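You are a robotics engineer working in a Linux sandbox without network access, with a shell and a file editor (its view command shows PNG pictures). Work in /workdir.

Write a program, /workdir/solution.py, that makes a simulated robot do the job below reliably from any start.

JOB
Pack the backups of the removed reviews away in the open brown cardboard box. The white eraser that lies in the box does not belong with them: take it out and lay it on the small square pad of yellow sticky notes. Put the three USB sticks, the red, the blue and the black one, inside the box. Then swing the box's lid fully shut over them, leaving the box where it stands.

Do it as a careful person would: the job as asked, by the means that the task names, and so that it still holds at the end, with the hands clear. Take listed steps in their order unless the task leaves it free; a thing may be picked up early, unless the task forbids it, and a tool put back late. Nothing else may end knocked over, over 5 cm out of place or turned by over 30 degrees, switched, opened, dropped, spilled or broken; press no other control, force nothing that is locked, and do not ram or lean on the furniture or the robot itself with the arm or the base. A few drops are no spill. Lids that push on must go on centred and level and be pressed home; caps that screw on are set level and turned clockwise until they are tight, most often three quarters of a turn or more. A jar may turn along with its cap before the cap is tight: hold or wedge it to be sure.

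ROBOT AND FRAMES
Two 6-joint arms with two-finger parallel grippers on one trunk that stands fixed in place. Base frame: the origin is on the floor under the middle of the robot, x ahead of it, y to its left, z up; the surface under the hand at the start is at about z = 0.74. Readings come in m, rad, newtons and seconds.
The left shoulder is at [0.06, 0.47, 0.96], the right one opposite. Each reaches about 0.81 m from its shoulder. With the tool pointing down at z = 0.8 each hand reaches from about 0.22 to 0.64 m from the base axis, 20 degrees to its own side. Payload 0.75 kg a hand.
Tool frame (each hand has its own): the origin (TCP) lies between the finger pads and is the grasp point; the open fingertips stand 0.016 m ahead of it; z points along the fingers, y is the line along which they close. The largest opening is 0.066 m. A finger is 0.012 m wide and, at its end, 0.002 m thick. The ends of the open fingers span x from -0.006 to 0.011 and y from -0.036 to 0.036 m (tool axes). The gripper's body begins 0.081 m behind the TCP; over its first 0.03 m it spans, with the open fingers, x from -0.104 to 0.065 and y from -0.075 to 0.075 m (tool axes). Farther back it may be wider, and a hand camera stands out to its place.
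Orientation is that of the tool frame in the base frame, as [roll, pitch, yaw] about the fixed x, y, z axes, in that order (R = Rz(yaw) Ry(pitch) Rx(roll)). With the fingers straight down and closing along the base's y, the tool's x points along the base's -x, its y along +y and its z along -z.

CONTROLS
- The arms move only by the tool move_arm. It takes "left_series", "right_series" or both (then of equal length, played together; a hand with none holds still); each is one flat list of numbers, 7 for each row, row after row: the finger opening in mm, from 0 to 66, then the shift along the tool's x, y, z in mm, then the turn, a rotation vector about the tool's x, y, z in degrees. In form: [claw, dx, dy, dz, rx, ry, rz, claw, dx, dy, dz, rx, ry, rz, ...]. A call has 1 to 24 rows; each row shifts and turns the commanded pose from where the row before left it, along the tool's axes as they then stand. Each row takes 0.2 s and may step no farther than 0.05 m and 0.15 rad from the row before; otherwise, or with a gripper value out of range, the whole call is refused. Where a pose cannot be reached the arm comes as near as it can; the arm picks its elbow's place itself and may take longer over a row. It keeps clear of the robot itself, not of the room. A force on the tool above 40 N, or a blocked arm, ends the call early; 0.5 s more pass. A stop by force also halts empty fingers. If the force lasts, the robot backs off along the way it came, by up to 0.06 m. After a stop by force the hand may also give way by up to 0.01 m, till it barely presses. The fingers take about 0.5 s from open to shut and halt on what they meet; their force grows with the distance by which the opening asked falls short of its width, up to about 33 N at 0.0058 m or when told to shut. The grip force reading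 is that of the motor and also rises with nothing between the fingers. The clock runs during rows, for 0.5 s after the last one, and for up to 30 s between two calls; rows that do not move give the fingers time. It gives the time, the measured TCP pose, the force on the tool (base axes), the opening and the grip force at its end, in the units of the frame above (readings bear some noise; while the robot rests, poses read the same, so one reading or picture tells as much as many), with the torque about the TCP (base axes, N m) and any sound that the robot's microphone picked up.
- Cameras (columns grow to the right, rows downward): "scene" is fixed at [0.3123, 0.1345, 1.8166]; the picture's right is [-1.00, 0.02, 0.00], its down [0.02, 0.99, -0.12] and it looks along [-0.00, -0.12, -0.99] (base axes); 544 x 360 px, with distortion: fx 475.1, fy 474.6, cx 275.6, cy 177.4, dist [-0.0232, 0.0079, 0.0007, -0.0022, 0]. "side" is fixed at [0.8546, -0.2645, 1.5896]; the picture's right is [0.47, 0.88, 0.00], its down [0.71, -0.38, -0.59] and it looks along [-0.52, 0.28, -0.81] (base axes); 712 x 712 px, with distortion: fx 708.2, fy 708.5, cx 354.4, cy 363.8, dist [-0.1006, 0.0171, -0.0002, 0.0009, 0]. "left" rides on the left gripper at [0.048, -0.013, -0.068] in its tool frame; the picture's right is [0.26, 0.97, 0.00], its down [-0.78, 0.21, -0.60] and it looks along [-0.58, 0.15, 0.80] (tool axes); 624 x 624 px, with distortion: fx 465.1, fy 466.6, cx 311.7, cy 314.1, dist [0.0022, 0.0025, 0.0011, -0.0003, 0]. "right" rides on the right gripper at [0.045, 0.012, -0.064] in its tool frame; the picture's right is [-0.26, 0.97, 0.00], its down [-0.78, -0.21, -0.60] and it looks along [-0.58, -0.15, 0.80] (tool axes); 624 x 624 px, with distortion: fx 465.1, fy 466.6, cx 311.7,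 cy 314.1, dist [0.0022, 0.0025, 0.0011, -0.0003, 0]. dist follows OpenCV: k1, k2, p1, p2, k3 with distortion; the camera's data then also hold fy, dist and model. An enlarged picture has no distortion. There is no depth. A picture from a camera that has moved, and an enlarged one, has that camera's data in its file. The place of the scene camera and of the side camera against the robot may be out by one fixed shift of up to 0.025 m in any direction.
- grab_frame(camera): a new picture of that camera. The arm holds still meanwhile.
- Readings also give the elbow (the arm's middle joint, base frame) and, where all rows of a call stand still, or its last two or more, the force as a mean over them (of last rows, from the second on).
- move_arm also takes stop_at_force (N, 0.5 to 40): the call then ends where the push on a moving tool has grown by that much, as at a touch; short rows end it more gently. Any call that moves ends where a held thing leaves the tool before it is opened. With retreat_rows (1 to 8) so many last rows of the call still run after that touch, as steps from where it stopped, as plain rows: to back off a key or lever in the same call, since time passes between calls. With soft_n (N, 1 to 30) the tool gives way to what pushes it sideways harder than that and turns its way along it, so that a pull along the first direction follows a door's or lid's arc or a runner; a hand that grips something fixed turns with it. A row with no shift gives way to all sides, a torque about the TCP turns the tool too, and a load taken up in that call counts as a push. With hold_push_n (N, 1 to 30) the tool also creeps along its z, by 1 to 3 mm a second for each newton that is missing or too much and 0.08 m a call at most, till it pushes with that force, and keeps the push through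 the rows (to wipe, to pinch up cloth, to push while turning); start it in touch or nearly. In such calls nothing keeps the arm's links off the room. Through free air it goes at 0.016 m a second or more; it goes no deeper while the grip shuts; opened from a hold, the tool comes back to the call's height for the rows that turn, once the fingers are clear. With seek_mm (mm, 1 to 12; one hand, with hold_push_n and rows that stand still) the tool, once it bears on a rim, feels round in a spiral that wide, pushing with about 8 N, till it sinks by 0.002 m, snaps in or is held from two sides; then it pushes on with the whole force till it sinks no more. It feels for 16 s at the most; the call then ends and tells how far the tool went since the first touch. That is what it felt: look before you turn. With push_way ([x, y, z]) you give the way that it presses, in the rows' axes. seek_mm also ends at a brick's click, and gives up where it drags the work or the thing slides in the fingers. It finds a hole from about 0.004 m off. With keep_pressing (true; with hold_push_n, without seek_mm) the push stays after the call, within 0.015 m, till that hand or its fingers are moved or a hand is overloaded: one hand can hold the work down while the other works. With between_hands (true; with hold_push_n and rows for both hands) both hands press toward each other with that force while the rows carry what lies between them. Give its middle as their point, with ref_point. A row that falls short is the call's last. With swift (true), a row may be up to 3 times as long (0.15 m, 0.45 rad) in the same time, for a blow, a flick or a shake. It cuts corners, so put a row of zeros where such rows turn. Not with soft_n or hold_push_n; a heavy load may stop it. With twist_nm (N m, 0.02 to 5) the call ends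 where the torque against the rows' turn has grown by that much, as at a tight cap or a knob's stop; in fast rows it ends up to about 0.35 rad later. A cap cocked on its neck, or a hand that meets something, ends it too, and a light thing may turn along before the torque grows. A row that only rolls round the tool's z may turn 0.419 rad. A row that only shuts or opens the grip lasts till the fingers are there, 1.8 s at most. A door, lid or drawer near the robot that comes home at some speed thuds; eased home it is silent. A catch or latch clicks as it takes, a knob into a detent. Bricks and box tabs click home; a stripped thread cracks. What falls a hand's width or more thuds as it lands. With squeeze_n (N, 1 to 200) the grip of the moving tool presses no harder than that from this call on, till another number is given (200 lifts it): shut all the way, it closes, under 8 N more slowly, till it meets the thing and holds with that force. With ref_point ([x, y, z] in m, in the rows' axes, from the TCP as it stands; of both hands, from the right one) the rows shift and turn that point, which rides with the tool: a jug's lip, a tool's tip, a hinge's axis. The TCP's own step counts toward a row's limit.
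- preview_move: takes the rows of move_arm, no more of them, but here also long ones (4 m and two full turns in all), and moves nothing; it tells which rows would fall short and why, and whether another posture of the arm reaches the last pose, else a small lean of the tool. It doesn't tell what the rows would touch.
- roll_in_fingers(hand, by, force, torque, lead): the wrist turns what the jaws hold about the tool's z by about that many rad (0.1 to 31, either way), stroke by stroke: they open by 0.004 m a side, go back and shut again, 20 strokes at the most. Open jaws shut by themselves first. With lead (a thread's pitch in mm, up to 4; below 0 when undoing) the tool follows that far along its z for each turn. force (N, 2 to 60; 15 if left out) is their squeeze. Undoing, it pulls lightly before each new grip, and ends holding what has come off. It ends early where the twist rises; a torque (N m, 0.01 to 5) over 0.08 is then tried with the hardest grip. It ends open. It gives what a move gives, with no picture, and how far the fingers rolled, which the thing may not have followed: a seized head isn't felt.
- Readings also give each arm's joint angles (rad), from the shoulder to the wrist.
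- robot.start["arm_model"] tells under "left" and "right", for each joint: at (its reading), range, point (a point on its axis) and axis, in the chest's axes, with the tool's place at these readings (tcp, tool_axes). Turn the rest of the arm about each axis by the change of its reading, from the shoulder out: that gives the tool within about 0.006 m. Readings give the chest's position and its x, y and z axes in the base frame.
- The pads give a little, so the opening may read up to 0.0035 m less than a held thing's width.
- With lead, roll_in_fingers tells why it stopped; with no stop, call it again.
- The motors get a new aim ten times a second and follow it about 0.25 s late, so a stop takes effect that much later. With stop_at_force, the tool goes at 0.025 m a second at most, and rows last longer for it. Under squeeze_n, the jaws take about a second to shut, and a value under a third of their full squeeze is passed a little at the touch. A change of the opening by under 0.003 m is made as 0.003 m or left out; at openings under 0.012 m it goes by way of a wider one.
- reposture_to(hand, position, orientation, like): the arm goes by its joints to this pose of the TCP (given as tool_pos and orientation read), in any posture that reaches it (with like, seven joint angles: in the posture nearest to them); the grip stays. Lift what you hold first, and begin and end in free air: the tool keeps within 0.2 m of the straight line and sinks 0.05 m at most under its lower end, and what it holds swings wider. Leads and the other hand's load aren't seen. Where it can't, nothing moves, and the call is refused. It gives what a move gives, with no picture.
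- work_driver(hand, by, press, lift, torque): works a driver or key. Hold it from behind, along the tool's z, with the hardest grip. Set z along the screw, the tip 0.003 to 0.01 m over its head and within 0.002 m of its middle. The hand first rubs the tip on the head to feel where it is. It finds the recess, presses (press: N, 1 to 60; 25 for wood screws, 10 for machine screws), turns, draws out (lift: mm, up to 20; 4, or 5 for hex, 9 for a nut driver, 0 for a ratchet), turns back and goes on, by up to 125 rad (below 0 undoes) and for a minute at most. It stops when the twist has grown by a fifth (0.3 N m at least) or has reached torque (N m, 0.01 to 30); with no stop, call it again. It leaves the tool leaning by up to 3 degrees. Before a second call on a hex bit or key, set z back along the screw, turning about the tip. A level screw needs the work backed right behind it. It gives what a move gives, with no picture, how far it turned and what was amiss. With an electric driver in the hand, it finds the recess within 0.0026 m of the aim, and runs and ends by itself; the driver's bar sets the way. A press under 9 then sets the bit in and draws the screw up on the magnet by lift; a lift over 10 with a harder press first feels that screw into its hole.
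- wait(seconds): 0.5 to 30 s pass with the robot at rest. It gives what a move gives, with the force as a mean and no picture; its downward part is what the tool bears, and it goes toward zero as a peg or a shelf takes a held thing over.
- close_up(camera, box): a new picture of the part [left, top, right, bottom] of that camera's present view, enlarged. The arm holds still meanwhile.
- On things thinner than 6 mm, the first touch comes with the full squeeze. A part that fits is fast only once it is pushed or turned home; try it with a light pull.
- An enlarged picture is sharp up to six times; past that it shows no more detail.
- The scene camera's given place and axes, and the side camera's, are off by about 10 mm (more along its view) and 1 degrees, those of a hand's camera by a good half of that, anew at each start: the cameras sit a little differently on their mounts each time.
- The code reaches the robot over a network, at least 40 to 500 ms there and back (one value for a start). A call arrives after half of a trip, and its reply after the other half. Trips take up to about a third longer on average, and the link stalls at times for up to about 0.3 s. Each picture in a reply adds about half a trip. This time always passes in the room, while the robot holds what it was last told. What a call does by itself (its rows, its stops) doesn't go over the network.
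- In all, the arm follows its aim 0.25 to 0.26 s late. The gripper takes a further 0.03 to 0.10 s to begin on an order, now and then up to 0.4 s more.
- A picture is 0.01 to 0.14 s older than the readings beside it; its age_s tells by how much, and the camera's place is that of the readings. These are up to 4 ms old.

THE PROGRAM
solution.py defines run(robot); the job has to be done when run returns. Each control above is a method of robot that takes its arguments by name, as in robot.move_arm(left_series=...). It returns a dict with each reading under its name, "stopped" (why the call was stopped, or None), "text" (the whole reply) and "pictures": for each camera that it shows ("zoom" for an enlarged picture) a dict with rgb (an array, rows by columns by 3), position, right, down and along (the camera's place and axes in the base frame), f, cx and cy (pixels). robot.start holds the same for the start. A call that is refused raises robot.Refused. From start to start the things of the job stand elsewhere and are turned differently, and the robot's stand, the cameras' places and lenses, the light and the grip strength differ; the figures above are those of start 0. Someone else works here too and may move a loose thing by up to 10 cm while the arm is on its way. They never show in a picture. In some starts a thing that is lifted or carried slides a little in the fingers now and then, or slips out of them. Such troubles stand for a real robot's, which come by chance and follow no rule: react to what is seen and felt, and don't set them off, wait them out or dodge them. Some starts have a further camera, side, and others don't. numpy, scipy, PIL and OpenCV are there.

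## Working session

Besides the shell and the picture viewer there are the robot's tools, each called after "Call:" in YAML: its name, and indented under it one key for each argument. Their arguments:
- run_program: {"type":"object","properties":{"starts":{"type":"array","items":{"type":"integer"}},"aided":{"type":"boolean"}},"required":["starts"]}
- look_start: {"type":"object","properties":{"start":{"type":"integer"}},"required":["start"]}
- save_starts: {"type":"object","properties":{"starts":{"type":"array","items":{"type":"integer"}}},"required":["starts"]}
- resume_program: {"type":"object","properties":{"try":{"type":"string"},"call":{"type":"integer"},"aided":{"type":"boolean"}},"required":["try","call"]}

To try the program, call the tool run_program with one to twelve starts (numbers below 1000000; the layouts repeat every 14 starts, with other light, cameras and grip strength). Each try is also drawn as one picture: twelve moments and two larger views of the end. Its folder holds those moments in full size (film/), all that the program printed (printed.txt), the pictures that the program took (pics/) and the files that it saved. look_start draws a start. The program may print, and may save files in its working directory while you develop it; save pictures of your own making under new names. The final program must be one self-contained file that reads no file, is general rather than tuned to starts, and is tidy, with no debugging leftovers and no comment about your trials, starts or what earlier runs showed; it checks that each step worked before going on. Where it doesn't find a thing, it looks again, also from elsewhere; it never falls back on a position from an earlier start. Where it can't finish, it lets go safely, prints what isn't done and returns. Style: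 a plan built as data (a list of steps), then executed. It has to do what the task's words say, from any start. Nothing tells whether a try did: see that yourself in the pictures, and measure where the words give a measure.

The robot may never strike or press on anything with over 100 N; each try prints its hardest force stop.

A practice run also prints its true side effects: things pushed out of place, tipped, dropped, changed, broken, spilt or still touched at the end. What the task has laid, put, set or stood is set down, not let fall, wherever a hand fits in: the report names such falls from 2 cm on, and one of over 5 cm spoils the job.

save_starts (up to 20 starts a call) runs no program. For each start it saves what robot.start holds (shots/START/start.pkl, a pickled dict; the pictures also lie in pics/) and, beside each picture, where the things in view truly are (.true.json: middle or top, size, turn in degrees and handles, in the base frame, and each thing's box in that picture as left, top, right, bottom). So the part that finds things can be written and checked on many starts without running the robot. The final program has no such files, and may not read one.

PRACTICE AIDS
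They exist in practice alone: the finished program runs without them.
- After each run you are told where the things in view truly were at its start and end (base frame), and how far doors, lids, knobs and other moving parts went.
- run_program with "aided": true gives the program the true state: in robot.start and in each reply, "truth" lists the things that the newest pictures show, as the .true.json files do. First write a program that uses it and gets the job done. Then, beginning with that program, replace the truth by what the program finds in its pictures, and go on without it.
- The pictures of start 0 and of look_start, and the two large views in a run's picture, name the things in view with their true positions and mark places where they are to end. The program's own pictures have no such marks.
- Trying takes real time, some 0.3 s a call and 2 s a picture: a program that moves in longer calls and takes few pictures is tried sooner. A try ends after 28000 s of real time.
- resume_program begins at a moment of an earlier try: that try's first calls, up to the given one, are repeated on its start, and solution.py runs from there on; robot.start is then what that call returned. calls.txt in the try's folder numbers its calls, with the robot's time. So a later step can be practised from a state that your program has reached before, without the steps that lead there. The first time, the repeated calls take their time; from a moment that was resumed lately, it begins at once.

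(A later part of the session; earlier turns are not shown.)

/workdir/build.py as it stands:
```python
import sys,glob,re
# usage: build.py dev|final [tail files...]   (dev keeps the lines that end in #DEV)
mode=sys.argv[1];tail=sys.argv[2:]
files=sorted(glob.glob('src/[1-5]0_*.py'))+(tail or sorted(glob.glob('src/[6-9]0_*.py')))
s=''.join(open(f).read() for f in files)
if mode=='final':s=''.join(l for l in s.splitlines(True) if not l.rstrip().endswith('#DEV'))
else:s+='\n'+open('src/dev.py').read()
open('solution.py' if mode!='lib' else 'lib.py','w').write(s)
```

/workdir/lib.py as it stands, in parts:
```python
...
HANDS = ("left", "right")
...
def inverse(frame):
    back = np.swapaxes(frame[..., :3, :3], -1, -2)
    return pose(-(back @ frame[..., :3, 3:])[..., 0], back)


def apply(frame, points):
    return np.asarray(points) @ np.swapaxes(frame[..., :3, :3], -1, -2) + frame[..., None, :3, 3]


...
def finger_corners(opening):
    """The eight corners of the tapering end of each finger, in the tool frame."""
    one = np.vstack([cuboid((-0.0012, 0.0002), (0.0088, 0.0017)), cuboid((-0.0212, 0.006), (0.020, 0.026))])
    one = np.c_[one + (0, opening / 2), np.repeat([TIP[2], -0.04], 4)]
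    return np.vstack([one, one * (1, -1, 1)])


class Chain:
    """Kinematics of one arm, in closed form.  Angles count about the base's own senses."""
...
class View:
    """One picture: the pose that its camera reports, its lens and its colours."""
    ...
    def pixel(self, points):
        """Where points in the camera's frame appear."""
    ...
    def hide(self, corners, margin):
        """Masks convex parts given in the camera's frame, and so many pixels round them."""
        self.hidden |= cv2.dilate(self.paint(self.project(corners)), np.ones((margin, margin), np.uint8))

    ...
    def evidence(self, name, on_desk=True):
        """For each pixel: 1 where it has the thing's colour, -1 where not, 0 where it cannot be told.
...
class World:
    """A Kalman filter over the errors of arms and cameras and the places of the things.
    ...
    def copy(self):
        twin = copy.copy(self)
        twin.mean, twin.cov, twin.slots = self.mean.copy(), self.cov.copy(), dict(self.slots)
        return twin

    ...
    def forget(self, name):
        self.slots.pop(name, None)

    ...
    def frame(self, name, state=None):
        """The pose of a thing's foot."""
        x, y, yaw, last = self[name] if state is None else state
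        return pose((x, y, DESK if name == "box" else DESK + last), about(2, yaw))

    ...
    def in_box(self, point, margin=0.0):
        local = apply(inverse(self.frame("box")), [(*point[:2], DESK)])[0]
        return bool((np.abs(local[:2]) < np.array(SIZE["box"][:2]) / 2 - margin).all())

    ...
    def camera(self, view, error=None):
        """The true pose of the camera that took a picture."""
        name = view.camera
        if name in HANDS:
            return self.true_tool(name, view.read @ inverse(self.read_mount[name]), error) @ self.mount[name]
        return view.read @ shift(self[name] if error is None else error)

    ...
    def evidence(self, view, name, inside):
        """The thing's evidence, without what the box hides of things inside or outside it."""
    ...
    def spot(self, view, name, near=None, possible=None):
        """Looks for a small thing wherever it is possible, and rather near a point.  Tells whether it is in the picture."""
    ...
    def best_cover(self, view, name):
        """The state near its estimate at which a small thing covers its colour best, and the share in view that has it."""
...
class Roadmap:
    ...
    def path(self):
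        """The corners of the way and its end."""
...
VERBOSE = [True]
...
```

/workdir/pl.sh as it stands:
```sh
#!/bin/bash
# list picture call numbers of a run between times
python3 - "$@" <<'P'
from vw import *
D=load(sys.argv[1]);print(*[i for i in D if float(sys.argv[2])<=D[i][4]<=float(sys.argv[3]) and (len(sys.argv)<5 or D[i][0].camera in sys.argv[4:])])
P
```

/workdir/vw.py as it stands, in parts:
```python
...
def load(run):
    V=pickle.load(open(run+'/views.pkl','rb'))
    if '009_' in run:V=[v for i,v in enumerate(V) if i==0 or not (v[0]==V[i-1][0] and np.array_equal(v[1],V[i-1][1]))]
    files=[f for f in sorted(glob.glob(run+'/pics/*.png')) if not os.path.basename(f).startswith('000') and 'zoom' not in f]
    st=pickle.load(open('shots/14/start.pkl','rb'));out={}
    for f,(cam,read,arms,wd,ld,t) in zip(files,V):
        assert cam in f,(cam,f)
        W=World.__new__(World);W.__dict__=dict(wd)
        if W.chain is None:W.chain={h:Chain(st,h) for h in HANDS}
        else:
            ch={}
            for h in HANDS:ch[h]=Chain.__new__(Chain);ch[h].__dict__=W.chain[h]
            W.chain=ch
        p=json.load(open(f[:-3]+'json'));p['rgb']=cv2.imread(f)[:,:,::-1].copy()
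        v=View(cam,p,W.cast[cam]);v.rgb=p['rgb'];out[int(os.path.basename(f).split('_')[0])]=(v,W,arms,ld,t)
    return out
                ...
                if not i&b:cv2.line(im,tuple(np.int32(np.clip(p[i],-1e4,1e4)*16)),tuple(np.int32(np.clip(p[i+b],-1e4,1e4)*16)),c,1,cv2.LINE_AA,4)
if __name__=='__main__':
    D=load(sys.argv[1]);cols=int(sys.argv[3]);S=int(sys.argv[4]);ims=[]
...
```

Call:
run_program:
  starts: [1,2,3,4,5,6,7,9]
  aided: true

```text
start 1: the program ran to its end; ended at 890 s after 430 calls; force stops 0; side effects: none; picture: runs/020_start1/film.png
truly, at the start (base frame, m): eraser middle [0.421, 0.015, 0.75], turned -175.0 degrees; sticky notes middle [0.401, 0.319, 0.745], turned 17.0 degrees; usb stick middle [0.41, 0.182, 0.744], turned -172.0 degrees; cardboard box middle [0.46, 0.007, 0.777], turned 169.0 degrees; usb stick middle [0.318, -0.097, 0.744], turned 2.0 degrees; usb stick middle [0.47, -0.145, 0.744], turned 21.0 degrees; box lid middle [0.444, -0.075, 0.888], turned to 105.0 degrees (shut 0.0, open 110.0)
truly, at the end (base frame, m): eraser middle [0.404, 0.319, 0.756], turned -174.0 degrees; sticky notes middle [0.401, 0.319, 0.745], turned 17.0 degrees; usb stick middle [0.446, -0.003, 0.748], turned -83.0 degrees; cardboard box middle [0.46, 0.008, 0.777], turned 169.0 degrees; usb stick middle [0.505, -0.014, 0.748], turned -53.0 degrees; usb stick middle [0.432, 0.044, 0.753], turned 71.0 degrees; box lid middle [0.462, 0.017, 0.815], turned to -0.0 degrees (shut 0.0, open 110.0)
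truly, parts that move: box lid turns from 0 (shut) to 110 (open) degrees: 105 at the start, -0 to 105.1 on the way, -0 at the end; down arrow key slides from 0 (shut) to 1 (open) mm: -0 at the start, -0 to -0 on the way, -0 at the end; right arrow key slides from 0 (shut) to 1 (open) mm: -0 at the start, -0 to -0 on the way, -0 at the end; up arrow key slides from 0 (shut) to 1 (open) mm: -0 at the start, -0 to -0 on the way, -0 at the end; right shift key slides from 0 (shut) to 1 (open) mm: -0 at the start, -0 to -0 on the way, -0 at the end; quote key slides from 0 (shut) to 1 (open) mm: -0 at the start, -0 to -0 on the way, -0 at the end; enter key slides from 0 (shut) to 1 (open) mm: -0 at the start, -0 to -0 on the way, -0 at the end; mouse back button slides from 0 (shut) to 1 (open) mm: -0 at the start, -0 to -0 on the way, -0 at the end
INJECTED drop of eraser 1.0 [0.4063 0.3264 0.8262]
lay the eraser on the pad: the held thing left the tool
INJECTED drop of black stick 1.0 [0.4391 0.0229 0.861 ]
put the black stick in the box: the held thing left the tool
put the black stick in the box: the black stick is not under the hand
put the black stick in the box: the black stick was not found
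put the black stick in the box: the black stick is not under the hand
put the black stick in the box: the black stick is not under the hand
put the black stick in the box: the black stick is not under the hand
put the black stick in the box: the black stick is not under the hand
put the black stick in the box: the black stick is not under the hand
see that the three sticks are in the box: the black stick was not found
see that the three sticks are in the box: the black stick lies 0.02 m from where it was
Done: the eraser is on the pad, the sticks are in the box and the lid is shut.

start 2: the program ran to its end; ended at 426 s after 238 calls; force stops 0; side effects: spare eraser white was dropped, not set down; picture: runs/020_start2/film.png
truly, at the start (base frame, m): eraser middle [0.431, 0.079, 0.75], turned 100.0 degrees; sticky notes middle [0.456, 0.205, 0.745], turned -156.0 degrees; usb stick middle [0.379, 0.294, 0.744], turned 82.0 degrees; cardboard box middle [0.427, 0.039, 0.777], turned 84.0 degrees; usb stick middle [0.344, -0.215, 0.744], turned 90.0 degrees; usb stick middle [0.44, -0.167, 0.744], turned -164.0 degrees; box lid middle [0.344, 0.048, 0.888], turned to 105.0 degrees (shut 0.0, open 110.0)
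truly, at the end (base frame, m): eraser middle [0.447, 0.201, 0.756], turned -96.0 degrees; sticky notes middle [0.445, 0.202, 0.745], turned -156.0 degrees; usb stick middle [0.435, 0.058, 0.748], turned -5.0 degrees; cardboard box middle [0.421, 0.051, 0.777], turned 85.0 degrees; usb stick middle [0.449, 0.086, 0.748], turned -5.0 degrees; usb stick middle [0.435, 0.028, 0.748], turned 175.0 degrees; box lid middle [0.431, 0.05, 0.815], turned to -0.0 degrees (shut 0.0, open 110.0)
truly, parts that move: box lid turns from 0 (shut) to 110 (open) degrees: 105 at the start, -0 to 106 on the way, -0 at the end; right arrow key slides from 0 (shut) to 1 (open) mm: -0 at the start, -0 to -0 on the way, -0 at the end; mouse back button slides from 0 (shut) to 1 (open) mm: -0 at the start, -0 to -0 on the way, -0 at the end; down arrow key slides from 0 (shut) to 1 (open) mm: -0 at the start, -0 to -0 on the way, -0 at the end; right shift key slides from 0 (shut) to 1 (open) mm: -0 at the start, -0 to -0 on the way, -0 at the end; mouse forward button slides from 0 (shut) to 1 (open) mm: -0 at the start, -0 to -0 on the way, -0 at the end; up arrow key slides from 0 (shut) to 1 (open) mm: -0 at the start, -0 to -0 on the way, -0 at the end; enter key slides from 0 (shut) to 1 (open) mm: -0 at the start, -0 to -0 on the way, -0 at the end
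INJECTED drop of eraser 0.75 [0.4781 0.1835 0.8659]
lay the eraser on the pad: the held thing left the tool
put the blue stick in the box: the blue stick lies 0.02 m from where it was
INJECTED drop of blue stick 1.0 [0.4406 0.0206 0.8506]
put the blue stick in the box: the held thing left the tool
Done: the eraser is on the pad, the sticks are in the box and the lid is shut.

start 3: the program ran to its end; ended at 703 s after 442 calls; force stops 0; side effects: spare eraser white tipped; picture: runs/020_start3/film.png
truly, at the start (base frame, m): eraser middle [0.41, 0.091, 0.75], turned 110.0 degrees; sticky notes middle [0.48, 0.316, 0.745], turned -149.0 degrees; usb stick middle [0.337, 0.268, 0.744], turned -52.0 degrees; cardboard box middle [0.413, 0.051, 0.777], turned 94.0 degrees; usb stick middle [0.343, -0.141, 0.744], turned 132.0 degrees; usb stick middle [0.518, -0.199, 0.744], turned -140.0 degrees; box lid middle [0.33, 0.045, 0.888], turned to 105.0 degrees (shut 0.0, open 110.0)
truly, at the end (base frame, m): 
truly, parts that move: box lid turns from 0 (shut) to 110 (open) degrees: 105 at the start, 105 to 105.1 on the way, 105.1 at the end; down arrow key slides from 0 (shut) to 1 (open) mm: -0 at the start, -0 to -0 on the way, -0 at the end; right arrow key slides from 0 (shut) to 1 (open) mm: -0 at the start, -0 to -0 on the way, -0 at the end; up arrow key slides from 0 (shut) to 1 (open) mm: -0 at the start, -0 to -0 on the way, -0 at the end; right shift key slides from 0 (shut) to 1 (open) mm: -0 at the start, -0 to -0 on the way, -0 at the end; quote key slides from 0 (shut) to 1 (open) mm: -0 at the start, -0 to -0 on the way, -0 at the end; enter key slides from 0 (shut) to 1 (open) mm: -0 at the start, -0 to -0 on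 the way, -0 at the end; letter d key slides from 0 (shut) to 1 (open) mm: -0 at the start, -0 to -0 on the way, -0 at the end
INJECTED drop of eraser 0.6 [0.4611 0.1886 0.8805]
lay the eraser on the pad: the held thing left the tool
INJECTED drop of blue stick 0.0 [ 0.3311 -0.1433  0.8271]
put the blue stick in the box: the held thing left the tool
see that the three sticks are in the box: the black stick is not under the hand
see that the three sticks are in the box: the black stick was not found
see that the three sticks are in the box: the black stick is not under the hand
see that the three sticks are in the box: the black stick is not under the hand
see that the three sticks are in the box: the black stick was not found
see that the three sticks are in the box: the black stick was not found
see that the three sticks are in the box: the black stick was not found
see that the three sticks are in the box: the black stick was not found
see that the three sticks are in the box: the black stick is not under the hand
see that the three sticks are in the box: the black stick is not under the hand
Not done: see that the three sticks are in the box; shut the lid; see that the eraser is on the pad; take the hands clear

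start 4: the program ran to its end; ended at 577 s after 285 calls; force stops 0; side effects: spare eraser white was dropped, not set down; picture: runs/020_start4/film.png
truly, at the start (base frame, m): eraser middle [0.454, 0.045, 0.75], turned 130.0 degrees; sticky notes middle [0.454, 0.236, 0.745], turned -88.0 degrees; usb stick middle [0.283, 0.201, 0.744], turned 49.0 degrees; cardboard box middle [0.47, 0.008, 0.777], turned 114.0 degrees; usb stick middle [0.284, -0.125, 0.744], turned 152.0 degrees; usb stick middle [0.436, -0.167, 0.744], turned -141.0 degrees; box lid middle [0.394, -0.025, 0.888], turned to 105.0 degrees (shut 0.0, open 110.0)
truly, at the end (base frame, m): eraser middle [0.453, 0.235, 0.756], turned 134.0 degrees; sticky notes middle [0.454, 0.236, 0.745], turned -88.0 degrees; usb stick middle [0.479, 0.041, 0.748], turned 24.0 degrees; cardboard box middle [0.47, 0.01, 0.777], turned 114.0 degrees; usb stick middle [0.492, -0.018, 0.748], turned 102.0 degrees; usb stick middle [0.494, -0.003, 0.757], turned -164.0 degrees; box lid middle [0.479, 0.013, 0.815], turned to 0.4 degrees (shut 0.0, open 110.0)
truly, parts that move: box lid turns from 0 (shut) to 110 (open) degrees: 105 at the start, 0.4 to 105.4 on the way, 0.4 at the end; right arrow key slides from 0 (shut) to 1 (open) mm: -0 at the start, -0 to -0 on the way, -0 at the end; down arrow key slides from 0 (shut) to 1 (open) mm: -0 at the start, -0 to -0 on the way, -0 at the end; right shift key slides from 0 (shut) to 1 (open) mm: -0 at the start, -0 to -0 on the way, -0 at the end; up arrow key slides from 0 (shut) to 1 (open) mm: -0 at the start, -0 to -0 on the way, -0 at the end; mouse back button slides from 0 (shut) to 1 (open) mm: -0 at the start, -0 to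 -0 on the way, -0 at the end; enter key slides from 0 (shut) to 1 (open) mm: -0 at the start, -0 to -0 on the way, -0 at the end; quote key slides from 0 (shut) to 1 (open) mm: -0 at the start, -0 to -0 on the way, -0 at the end
INJECTED drop of eraser 0.75 [0.4652 0.1902 0.8494]
lay the eraser on the pad: the held thing left the tool
lay the eraser on the pad: the eraser lies 0.11 m from where it was
lay the eraser on the pad: the eraser is not under the hand
lay the eraser on the pad: the eraser lies 0.11 m from where it was
lay the eraser on the pad: the fingers closed to 0 mm on the eraser
INJECTED drop of black stick 0.0 [ 0.4404 -0.1708  0.8259]
put the black stick in the box: the held thing left the tool
Done: the eraser is on the pad, the sticks are in the box and the lid is shut.

start 5: the program ran to its end; ended at 458 s after 247 calls; force stops 0; side effects: spare eraser white was dropped, not set down; picture: runs/020_start5/film.png
truly, at the start (base frame, m): eraser middle [0.478, 0.051, 0.75], turned 36.0 degrees; sticky notes middle [0.46, 0.35, 0.745], turned -43.0 degrees; usb stick middle [0.257, 0.258, 0.744], turned -107.0 degrees; cardboard box middle [0.44, 0.038, 0.777], turned 20.0 degrees; usb stick middle [0.432, -0.098, 0.744], turned -160.0 degrees; usb stick middle [0.406, -0.238, 0.744], turned -138.0 degrees; box lid middle [0.412, 0.116, 0.888], turned to 105.0 degrees (shut 0.0, open 110.0)
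truly, at the end (base frame, m): eraser middle [0.458, 0.349, 0.756], turned 127.0 degrees; sticky notes middle [0.46, 0.35, 0.745], turned -43.0 degrees; usb stick middle [0.452, 0.039, 0.748], turned 117.0 degrees; cardboard box middle [0.442, 0.038, 0.777], turned 20.0 degrees; usb stick middle [0.439, 0.034, 0.753], turned -63.0 degrees; usb stick middle [0.411, 0.031, 0.748], turned 110.0 degrees; box lid middle [0.445, 0.029, 0.815], turned to -0.0 degrees (shut 0.0, open 110.0)
truly, parts that move: box lid turns from 0 (shut) to 110 (open) degrees: 105 at the start, -0 to 105.9 on the way, -0 at the end; down arrow key slides from 0 (shut) to 1 (open) mm: -0 at the start, -0 to -0 on the way, -0 at the end; right arrow key slides from 0 (shut) to 1 (open) mm: -0 at the start, -0 to -0 on the way, -0 at the end; up arrow key slides from 0 (shut) to 1 (open) mm: -0 at the start, -0 to -0 on the way, -0 at the end; right shift key slides from 0 (shut) to 1 (open) mm: -0 at the start, -0 to -0 on the way, -0 at the end; quote key slides from 0 (shut) to 1 (open) mm: -0 at the start, -0 to -0 on the way, -0 at the end; enter key slides from 0 (shut) to 1 (open) mm: -0 at the start, -0 to -0 on the way, -0 at the end; left bracket key slides from 0 (shut) to 1 (open) mm: -0 at the start, -0 to -0 on the way, -0 at the end
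INJECTED drop of eraser 0.75 [0.4552 0.3517 0.9309]
lay the eraser on the pad: the held thing left the tool
lay the eraser on the pad: the eraser lies 0.02 m from where it was
lay the eraser on the pad: the eraser lies 0.02 m from where it was
lay the eraser on the pad: the eraser lies 0.02 m from where it was
lay the eraser on the pad: the eraser lies 0.02 m from where it was
INJECTED drop of red stick 0.3 [0.3271 0.1977 0.9867]
put the red stick in the box: the held thing left the tool
Done: the eraser is on the pad, the sticks are in the box and the lid is shut.

start 6: the program ran to its end; ended at 391 s after 219 calls; force stops 0; side effects: spare eraser white tipped; picture: runs/020_start6/film.png
truly, at the start (base frame, m): eraser middle [0.427, 0.044, 0.75], turned 131.0 degrees; sticky notes middle [0.466, 0.209, 0.745], turned 173.0 degrees; usb stick middle [0.331, 0.23, 0.744], turned -25.0 degrees; cardboard box middle [0.444, 0.008, 0.777], turned 115.0 degrees; usb stick middle [0.502, -0.256, 0.744], turned -1.0 degrees; usb stick middle [0.524, -0.204, 0.744], turned 44.0 degrees; box lid middle [0.368, -0.027, 0.888], turned to 105.0 degrees (shut 0.0, open 110.0)
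truly, at the end (base frame, m): eraser middle [0.467, 0.207, 0.756], turned 115.0 degrees; sticky notes middle [0.465, 0.209, 0.745], turned 172.0 degrees; usb stick middle [0.458, 0.021, 0.748], turned 42.0 degrees; cardboard box middle [0.446, 0.012, 0.777], turned 115.0 degrees; usb stick middle [0.423, 0.042, 0.748], turned 177.0 degrees; usb stick middle [0.478, -0.003, 0.748], turned 24.0 degrees; box lid middle [0.454, 0.016, 0.815], turned to -0.0 degrees (shut 0.0, open 110.0)
truly, parts that move: box lid turns from 0 (shut) to 110 (open) degrees: 105 at the start, -0 to 105.7 on the way, -0 at the end; right arrow key slides from 0 (shut) to 1 (open) mm: -0 at the start, -0 to -0 on the way, -0 at the end; down arrow key slides from 0 (shut) to 1 (open) mm: -0 at the start, -0 to -0 on the way, -0 at the end; mouse back button slides from 0 (shut) to 1 (open) mm: -0 at the start, -0 to -0 on the way, -0 at the end; right shift key slides from 0 (shut) to 1 (open) mm: -0 at the start, -0 to -0 on the way, -0 at the end; up arrow key slides from 0 (shut) to 1 (open) mm: -0 at the start, -0 to -0 on the way, -0 at the end; mouse forward button slides from 0 (shut) to 1 (open) mm: -0 at the start, -0 to -0 on the way, -0 at the end; enter key slides from 0 (shut) to 1 (open) mm: -0 at the start, -0 to -0 on the way, -0 at the end
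INJECTED drop of eraser 0.45 [0.4367 0.134  0.8961]
lay the eraser on the pad: the held thing left the tool
INJECTED drop of black stick 0.3 [ 0.5308 -0.1374  0.8562]
put the black stick in the box: the held thing left the tool
Done: the eraser is on the pad, the sticks are in the box and the lid is shut.

start 7: the program ran to its end; ended at 394 s after 222 calls; force stops 0; side effects: none; picture: runs/020_start7/film.png
truly, at the start (base frame, m): eraser middle [0.299, 0.009, 0.75], turned 157.0 degrees; sticky notes middle [0.437, 0.151, 0.745], turned -88.0 degrees; usb stick middle [0.339, 0.231, 0.744], turned -119.0 degrees; cardboard box middle [0.33, -0.016, 0.777], turned 141.0 degrees; usb stick middle [0.324, -0.255, 0.744], turned -56.0 degrees; usb stick middle [0.407, -0.182, 0.744], turned -82.0 degrees; box lid middle [0.278, -0.081, 0.888], turned to 105.0 degrees (shut 0.0, open 110.0)
truly, at the end (base frame, m): eraser middle [0.439, 0.151, 0.756], turned -96.0 degrees; sticky notes middle [0.438, 0.15, 0.745], turned -88.0 degrees; usb stick middle [0.367, -0.035, 0.748], turned -127.0 degrees; cardboard box middle [0.331, -0.015, 0.777], turned 141.0 degrees; usb stick middle [0.309, 0.007, 0.748], turned 49.0 degrees; usb stick middle [0.346, -0.011, 0.748], turned 54.0 degrees; box lid middle [0.337, -0.008, 0.815], turned to -0.0 degrees (shut 0.0, open 110.0)
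truly, parts that move: box lid turns from 0 (shut) to 110 (open) degrees: 105 at the start, -0 to 105.7 on the way, -0 at the end; right arrow key slides from 0 (shut) to 1 (open) mm: -0 at the start, -0 to -0 on the way, -0 at the end; mouse back button slides from 0 (shut) to 1 (open) mm: -0 at the start, -0 to -0 on the way, -0 at the end; down arrow key slides from 0 (shut) to 1 (open) mm: -0 at the start, -0 to -0 on the way, -0 at the end; right shift key slides from 0 (shut) to 1 (open) mm: -0 at the start, -0 to -0 on the way, -0 at the end; mouse forward button slides from 0 (shut) to 1 (open) mm: -0 at the start, -0 to -0 on the way, -0 at the end; up arrow key slides from 0 (shut) to 1 (open) mm: -0 at the start, -0 to -0 on the way, -0 at the end; enter key slides from 0 (shut) to 1 (open) mm: -0 at the start, -0 to -0 on the way, -0 at the end
INJECTED drop of eraser 1.0 [0.4498 0.1553 0.8264]
lay the eraser on the pad: the held thing left the tool
INJECTED drop of blue stick 0.6 [ 0.3679 -0.1021  0.9971]
put the blue stick in the box: the held thing left the tool
Done: the eraser is on the pad, the sticks are in the box and the lid is shut.

start 9: the program ran to its end; ended at 466 s after 239 calls; force stops 0; side effects: none; picture: runs/020_start9/film.png
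truly, at the start (base frame, m): eraser middle [0.432, 0.033, 0.75], turned 12.0 degrees; sticky notes middle [0.428, 0.43, 0.745], turned -146.0 degrees; usb stick middle [0.436, 0.225, 0.744], turned 38.0 degrees; cardboard box middle [0.392, 0.036, 0.777], turned -4.0 degrees; usb stick middle [0.396, -0.101, 0.744], turned -139.0 degrees; usb stick middle [0.472, -0.18, 0.744], turned 103.0 degrees; box lid middle [0.398, 0.119, 0.888], turned to 105.0 degrees (shut 0.0, open 110.0)
truly, at the end (base frame, m): eraser middle [0.426, 0.43, 0.756], turned 114.0 degrees; sticky notes middle [0.428, 0.43, 0.745], turned -146.0 degrees; usb stick middle [0.391, 0.023, 0.748], turned -94.0 degrees; cardboard box middle [0.391, 0.035, 0.777], turned -4.0 degrees; usb stick middle [0.433, 0.049, 0.748], turned 82.0 degrees; usb stick middle [0.36, 0.038, 0.748], turned 87.0 degrees; box lid middle [0.391, 0.026, 0.815], turned to -0.0 degrees (shut 0.0, open 110.0)
truly, parts that move: box lid turns from 0 (shut) to 110 (open) degrees: 105 at the start, -0 to 106 on the way, -0 at the end; down arrow key slides from 0 (shut) to 1 (open) mm: -0 at the start, -0 to -0 on the way, -0 at the end; right arrow key slides from 0 (shut) to 1 (open) mm: -0 at the start, -0 to -0 on the way, -0 at the end; up arrow key slides from 0 (shut) to 1 (open) mm: -0 at the start, -0 to -0 on the way, -0 at the end; right shift key slides from 0 (shut) to 1 (open) mm: -0 at the start, -0 to -0 on the way, -0 at the end; letter z key slides from 0 (shut) to 1 (open) mm: -0 at the start, -0 to -0 on the way, -0 at the end; letter f key slides from 0 (shut) to 1 (open) mm: -0 at the start, -0 to -0 on the way, -0 at the end; control key slides from 0 (shut) to 1 (open) mm: -0 at the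 start, -0 to -0 on the way, -0 at the end
INJECTED drop of eraser 0.0 [0.4101 0.0198 0.8541]
lay the eraser on the pad: the held thing left the tool
INJECTED drop of blue stick 0.6 [ 0.4099 -0.0777  0.9333]
put the blue stick in the box: the held thing left the tool
Done: the eraser is on the pad, the sticks are in the box and the lid is shut.
```

```bash
cd /workdir && python3 build.py lib /dev/null && grep -n "=====\|PROBLEM" runs/020_start3/log.txt | cut -c1-150; awk '/===== put the black stick/,0' runs/020_start3/log.txt | grep -v "path\|settle" | cut -c1-200 | head -110
```

```text
1:[0] ===== find the box and the things
32:[25] ===== look at the pad
36:[30] ===== lay the eraser on the pad
59:[58] PROBLEM the held thing left the tool
100:[101] ===== choose the sticks' places in the box
101:[101] ===== put the red stick in the box
133:[150] ===== put the blue stick in the box
157:[196] PROBLEM the held thing left the tool
207:[286] ===== put the black stick in the box
243:[343] ===== see that the three sticks are in the box
271:[364] PROBLEM the black stick is not under the hand
305:[415] PROBLEM the black stick was not found
331:[433] PROBLEM the black stick is not under the hand
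356:[451] PROBLEM the black stick is not under the hand
394:[504] PROBLEM the black stick was not found
431:[557] PROBLEM the black stick was not found
470:[607] PROBLEM the black stick was not found
503:[660] PROBLEM the black stick was not found
527:[678] PROBLEM the black stick is not under the hand
550:[695] PROBLEM the black stick is not under the hand
[286] ===== put the black stick in the box
[286] route right 1.0 13.0 [0.1106 0.1458 0.0482 1.    ] [ 0.0089  0.0152  0.0676 -0.002 ]
[286] relay right 0.7 5.0 25.3 [ 0.355  -0.1249 -1.1596  0.    ]
[286] put black stick right box 0.967953609852084 [-0.6537 -0.     -0.      0.0001 -0.3001  0.0013  0.03    0.0003  0.0001] [0.1106 0.1458 0.0482 1.    ]
[297] fuse right box 0 0 0.0
[297] check box right False misfit 0.000
[297] cover black stick 0.92
[297] fuse right black stick 33 42 5.9
[297] strayed 0.007884637190461343
[305] cover black stick 1.00
[305] fuse right black stick 57 65 2.7
[305] strayed 0.00572576714052612
[314] touch [1.7 0.9 1.4] [ 0.8 -0.9  5.1]
[314] down [1.7 0.9 1.4] [ 0.8 -0.9  5.1]
[315] gripped 0.0168
[317] grip black stick 38 41 1.7 [ 0.0001 -0.0001 -0.0002  0.0132  0.0672  0.0176]
[317] down [-0.0226 -0.0162 -1.5838  0.2871  0.1609 -0.0046 -0.0063  0.    ] [ 0.009   0.0149  0.0688 -0.0011]
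[322] grip black stick 38 44 1.4 [ 0.0005 -0.0003  0.0021 -0.0024 -0.0206  0.0061]
[322] fuse right box 43 46 0.3
[322] check box right True misfit 0.006
[337] touch [0.6 1.3 4.6] [-17.3 -19.4   7. ]
[338] down [1.4 1.9 4.8] [-1.2 -0.6  8. ]
[343] fuse right box 49 50 0.1
[343] check box right True misfit 0.004
[343] cover black stick 0.55
[343] fuse right black stick 27 69 7.4
[343] cover black stick 0.56
[343] fuse right black stick 17 71 0.1
[343] rough black stick 0.55
[343] ===== see that the three sticks are in the box
[352] fuse left box 101 150 6.4
[352] check box left True misfit 0.006
[352] cover red stick 0.95
[352] fuse left red stick 59 66 0.9
[352] cover blue stick 0.88
[352] fuse left blue stick 66 66 5.8
[352] cover black stick 0.35
[352] rough black stick 0.35
[356] fuse scene box 58 42 0.5
[356] check box scene True misfit 0.009
[356] cover black stick 0.90
[356] fuse scene black stick 11 16 0.1
[356] cover black stick 0.93
[356] fuse side black stick 14 24 0.2
[356] cover black stick 0.96
[356] fuse side black stick 20 28 0.3
[356] route left 2.2 4.5 [0.4147 0.413  0.0143 1.    ] [0.0112 0.022  0.0634 0.004 ]
[356] put black stick left box 2.210589045718566 [-0.1547  0.0008 -0.0011 -0.095   0.1731  0.0405  0.03    0.0028 -0.0005] [0.4147 0.413  0.0143 1.    ]
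[364] fuse left box 0 0 0.0
[364] check box left False misfit 0.000
[364] cover black stick 0.01
[364] rough black stick 0.01
[364] strayed None
[364] PROBLEM the black stick is not under the hand
[371] fuse left box 98 145 1.0
[371] check box left True misfit 0.006
[371] cover red stick 0.95
[371] fuse left red stick 58 65 0.0
[371] cover blue stick 0.89
[371] fuse left blue stick 65 65 0.1
[375] fuse scene box 58 43 0.5
[375] check box scene True misfit 0.010
[375] cover black stick 0.90
[375] fuse scene black stick 11 16 0.0
[375] cover black stick 0.88
[375] fuse side black stick 14 24 0.2
[387] cover black stick 0.96
[387] fuse left black stick 32 68 0.0
[405] cover black stick 1.00
[405] fuse right black stick 20 60 0.0
[415] PROBLEM the black stick was not found
[423] fuse left box 109 112 4.3
[423] check box left True misfit 0.007
[423] cover red stick 0.96
[423] fuse left red stick 61 65 0.0
[423] cover blue stick 0.88
[423] fuse left blue stick 65 65 0.0
[427] fuse scene box 58 43 0.8
[427] check box scene True misfit 0.011
[427] cover black stick 0.96
[427] fuse scene black stick 12 24 0.2
[427] cover black stick 0.91
[427] fuse scene black stick 11 16 0.0
[427] cover black stick 0.89
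[427] fuse side black stick 15 24 0.4
[427] route left 2.1 4.7 [0.2758 0.2724 0.0173 1.    ] [0.0114 0.0177 0.0639 0.0038]
[427] put black stick left box 2.1452171070703994 [ 0.4888  0.0051  0.      0.0173  0.1888 -0.0107  0.03    0.0004  0.0007] [0.2758 0.2724 0.0173 1.    ]
[433] fuse left box 0 0 0.0
[433] check box left False misfit 0.000
[433] cover black stick 0.07
[433] rough black stick 0.07
[433] strayed None
[433] PROBLEM the black stick is not under the hand
[439] fuse left box 105 107 3.0
[439] check box left True misfit 0.006
[439] cover red stick 0.96
[439] fuse left red stick 59 66 0.0
[439] cover blue stick 0.88
[439] fuse left blue stick 66 66 0.1
[444] fuse scene box 57 41 0.8
[444] check box scene True misfit 0.010
[444] cover black stick 0.97
[444] fuse scene black stick 12 24 0.3
[444] cover black stick 0.91
[444] fuse scene black stick 12 18 0.3
[444] cover black stick 0.95
[444] fuse side black stick 20 28 0.3
[444] route left 1.8 4.8 [0.4095 0.4076 0.0155 1.    ] [0.0116 0.0318 0.0616 0.0056]
[444] put black stick left box 1.8425294306086095 [-0.4104  0.0007 -0.0007 -0.0624  0.14    0.0357  0.03    0.0025 -0.0004] [0.4095 0.4076 0.0155 1.    ]
[451] fuse left box 0 0 0.0
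```

```bash
cd /workdir && ./pl.sh runs/020_start3 300 376; python3 vw.py runs/020_start3 v/a.png 3 520 $(./pl.sh runs/020_start3 320 372)
```

```text
210 221 224 241 245 247 248 250 254 257 258
```

View /workdir/v/a.png

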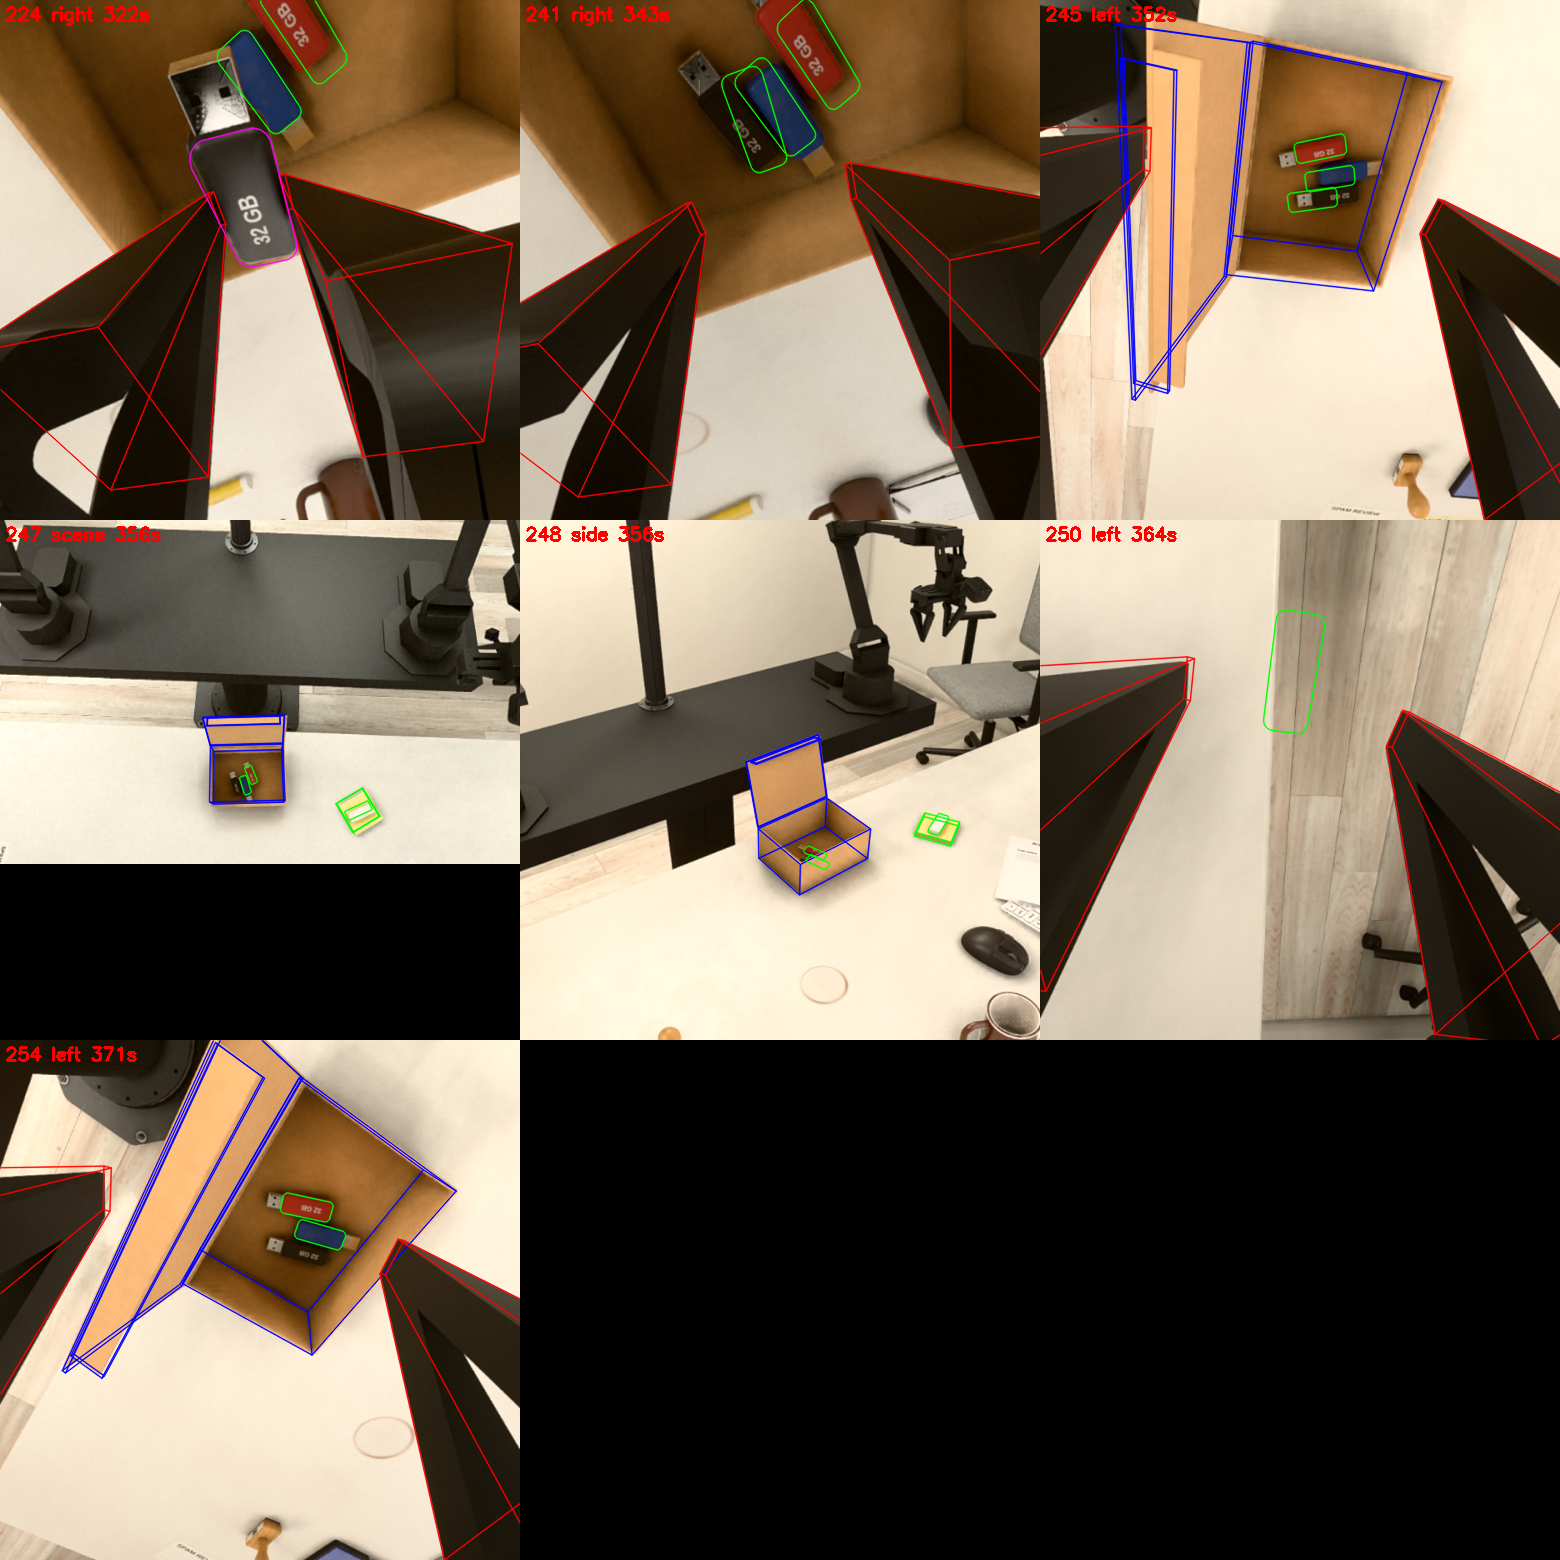

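```bash
cd /workdir && cat t13.py | head -40; cat > t15.py <<'E'
from vw import *
VERBOSE[0]=False
# crops of the box's inside at the last inspection of every run
ims=[];cases=[]
for run in sorted(glob.glob('runs/01[4-9]_*')+glob.glob('runs/02*')):
    if '018_' in run or not os.path.exists(run+'/views.pkl'):continue
    log=open(run+'/log.txt').read().splitlines()
    t=[float(l[1:l.index(']')]) for l in log if '===== see that the three' in l]
    if not t:continue
    try:D=load(run)
    except Exception as e:print(run,e);continue
    idx=[i for i in D if D[i][4]>=t[0]-0.6 and D[i][0].camera in HANDS][:2]
    for i in idx:
        v,W,arms,ld,tt=D[i]
        if 'box' not in W:continue
        v.hide(apply(inverse(W.mount[v.camera]),finger_corners(arms[v.camera][1])),7)
        v.evidence_cache={}
        cases.append((run[5:],i,v.__dict__,W.__dict__|{'chain':{h:c.__dict__ for h,c in W.chain.items()}}))
pickle.dump(cases,open('inbox.pkl','wb'));print(len(cases))
E
python3 t15.py; ls -la inbox.pkl
```

```text
# colour stats (warm, gold, level) of things in hand pictures, inside box / outside, and of the box interior
from vw import *
VERBOSE[0]=False
out=collections.defaultdict(list)
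for run in sys.argv[1:]:
    try:D=load(run)
    except Exception as e:print(run,e);continue
    keys=list(D)
    for a,b in zip(keys,keys[1:]):
        v,W0,arms,ld,t=D[a];W=D[b][1]
        if 'box' not in W or v.camera not in HANDS or ld or D[b][3]:continue
        v.hide(apply(inverse(W.mount[v.camera]),finger_corners(arms[v.camera][1])),15)
        r,g,bl=np.moveaxis(v.image,2,0);F=np.dstack([np.log(r/g),np.log(g/bl),(r+g+bl)/3])
        if W['box'][3]<1.5:continue
        used=0
        for n in STICKS+('eraser',):
            if n in W and n in W0 and length(W[n][:2]-W0[n][:2])<.01:
                u=W.pixels(v,n);m=v.paint(u);used=used|cv2.dilate(m,np.ones((45,45),np.uint8));m=(cv2.erode(m,np.ones((7,7),np.uint8))>0)&(W.evidence(v,n,W.in_box(W[n]))!=0)
                if m.sum()>250:out[n,W.in_box(W[n])].append(np.r_[np.median(F[m],axis=0),(W.evidence(v,n,W.in_box(W[n]))[m]>0).mean(),int(run.split('start')[1]),a])
        m=(v.paint(W.pixels(v,'box')[:1,1::2])>0)&(v.hidden==0)&(used==0)
        if m.sum()>5000:
            f=F[m];f=f[np.random.default_rng(0).integers(len(f),size=150)];out['box',True]+=list(np.c_[f,0*f])
pickle.dump(dict(out),open('colours.pkl','wb'))
for k,x in out.items():
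    x=np.array(x);print(k,len(x));print(np.percentile(x[:,:4],[1,10,50,90,99],axis=0).T)
106
-rw-r--r-- 1 agent agent 665297116 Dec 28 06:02 inbox.pkl
```

```bash
cd /workdir && cat > t16.py <<'E'
from vw import *
VERBOSE[0]=False
def cases():
    for run,i,vd,wd in pickle.load(open('inbox.pkl','rb')):
        v=View.__new__(View);v.__dict__=vd;W=World.__new__(World);W.__dict__=wd
        ch={}
        for h in HANDS:ch[h]=Chain.__new__(Chain);ch[h].__dict__=W.chain[h]
        W.chain=ch
        yield run,i,v,W
def top(v,W,im):
    g=np.moveaxis(np.mgrid[-0.075:0.075:0.001,-0.09:0.09:0.001],0,-1)[...,::-1]
    P=apply(inverse(W.camera(v))@W.frame('box'),np.dstack([g,np.full(g.shape[:2],0.01)]))
    return cv2.remap(im,np.float32(v.pixel(P)),None,cv2.INTER_LINEAR)
if __name__=='__main__':
    ims=[];rows=[]
    for run,i,v,W in cases():
        W2=W.copy();W2.forget('black stick')
        ok=W2.spot(v,'black stick',None,lambda s:W2.in_box(s))
        sh=W.best_cover(v,'black stick')[1] if 'black stick' in W else -1
        rows.append((ok,sh))
        if ok and sh>0.75 and len(sys.argv)<2:continue
        a=np.uint8(np.clip(top(v,W,v.image)[:,:,::-1],0,1)**0.6*255).copy();e=np.uint8(127+127*top(v,W,W.evidence(v,'black stick',True)))
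        cv2.putText(a,'%s %d %d %.2f'%(run.replace('start',''),i,ok,sh),(2,12),0,.4,(0,255,0),1)
        ims.append(np.hstack([a,np.dstack([e]*3)]))
    rows=np.array(rows);print('spot',rows[:,0].mean(),'share',np.percentile(rows[:,1],[2,5,10,25,50]))
    while len(ims)%5:ims.append(ims[0]*0)
    cv2.imwrite('v/a.png',np.vstack([np.hstack(ims[k:k+5]) for k in range(0,min(len(ims),50),5)]))
E
time python3 t16.py
```

```text
spot 0.8301886792452831 share [0.3526 0.4621 0.5674 0.7391 0.8218]
real	0m44.424s
user	0m43.741s
sys	0m0.583s
```

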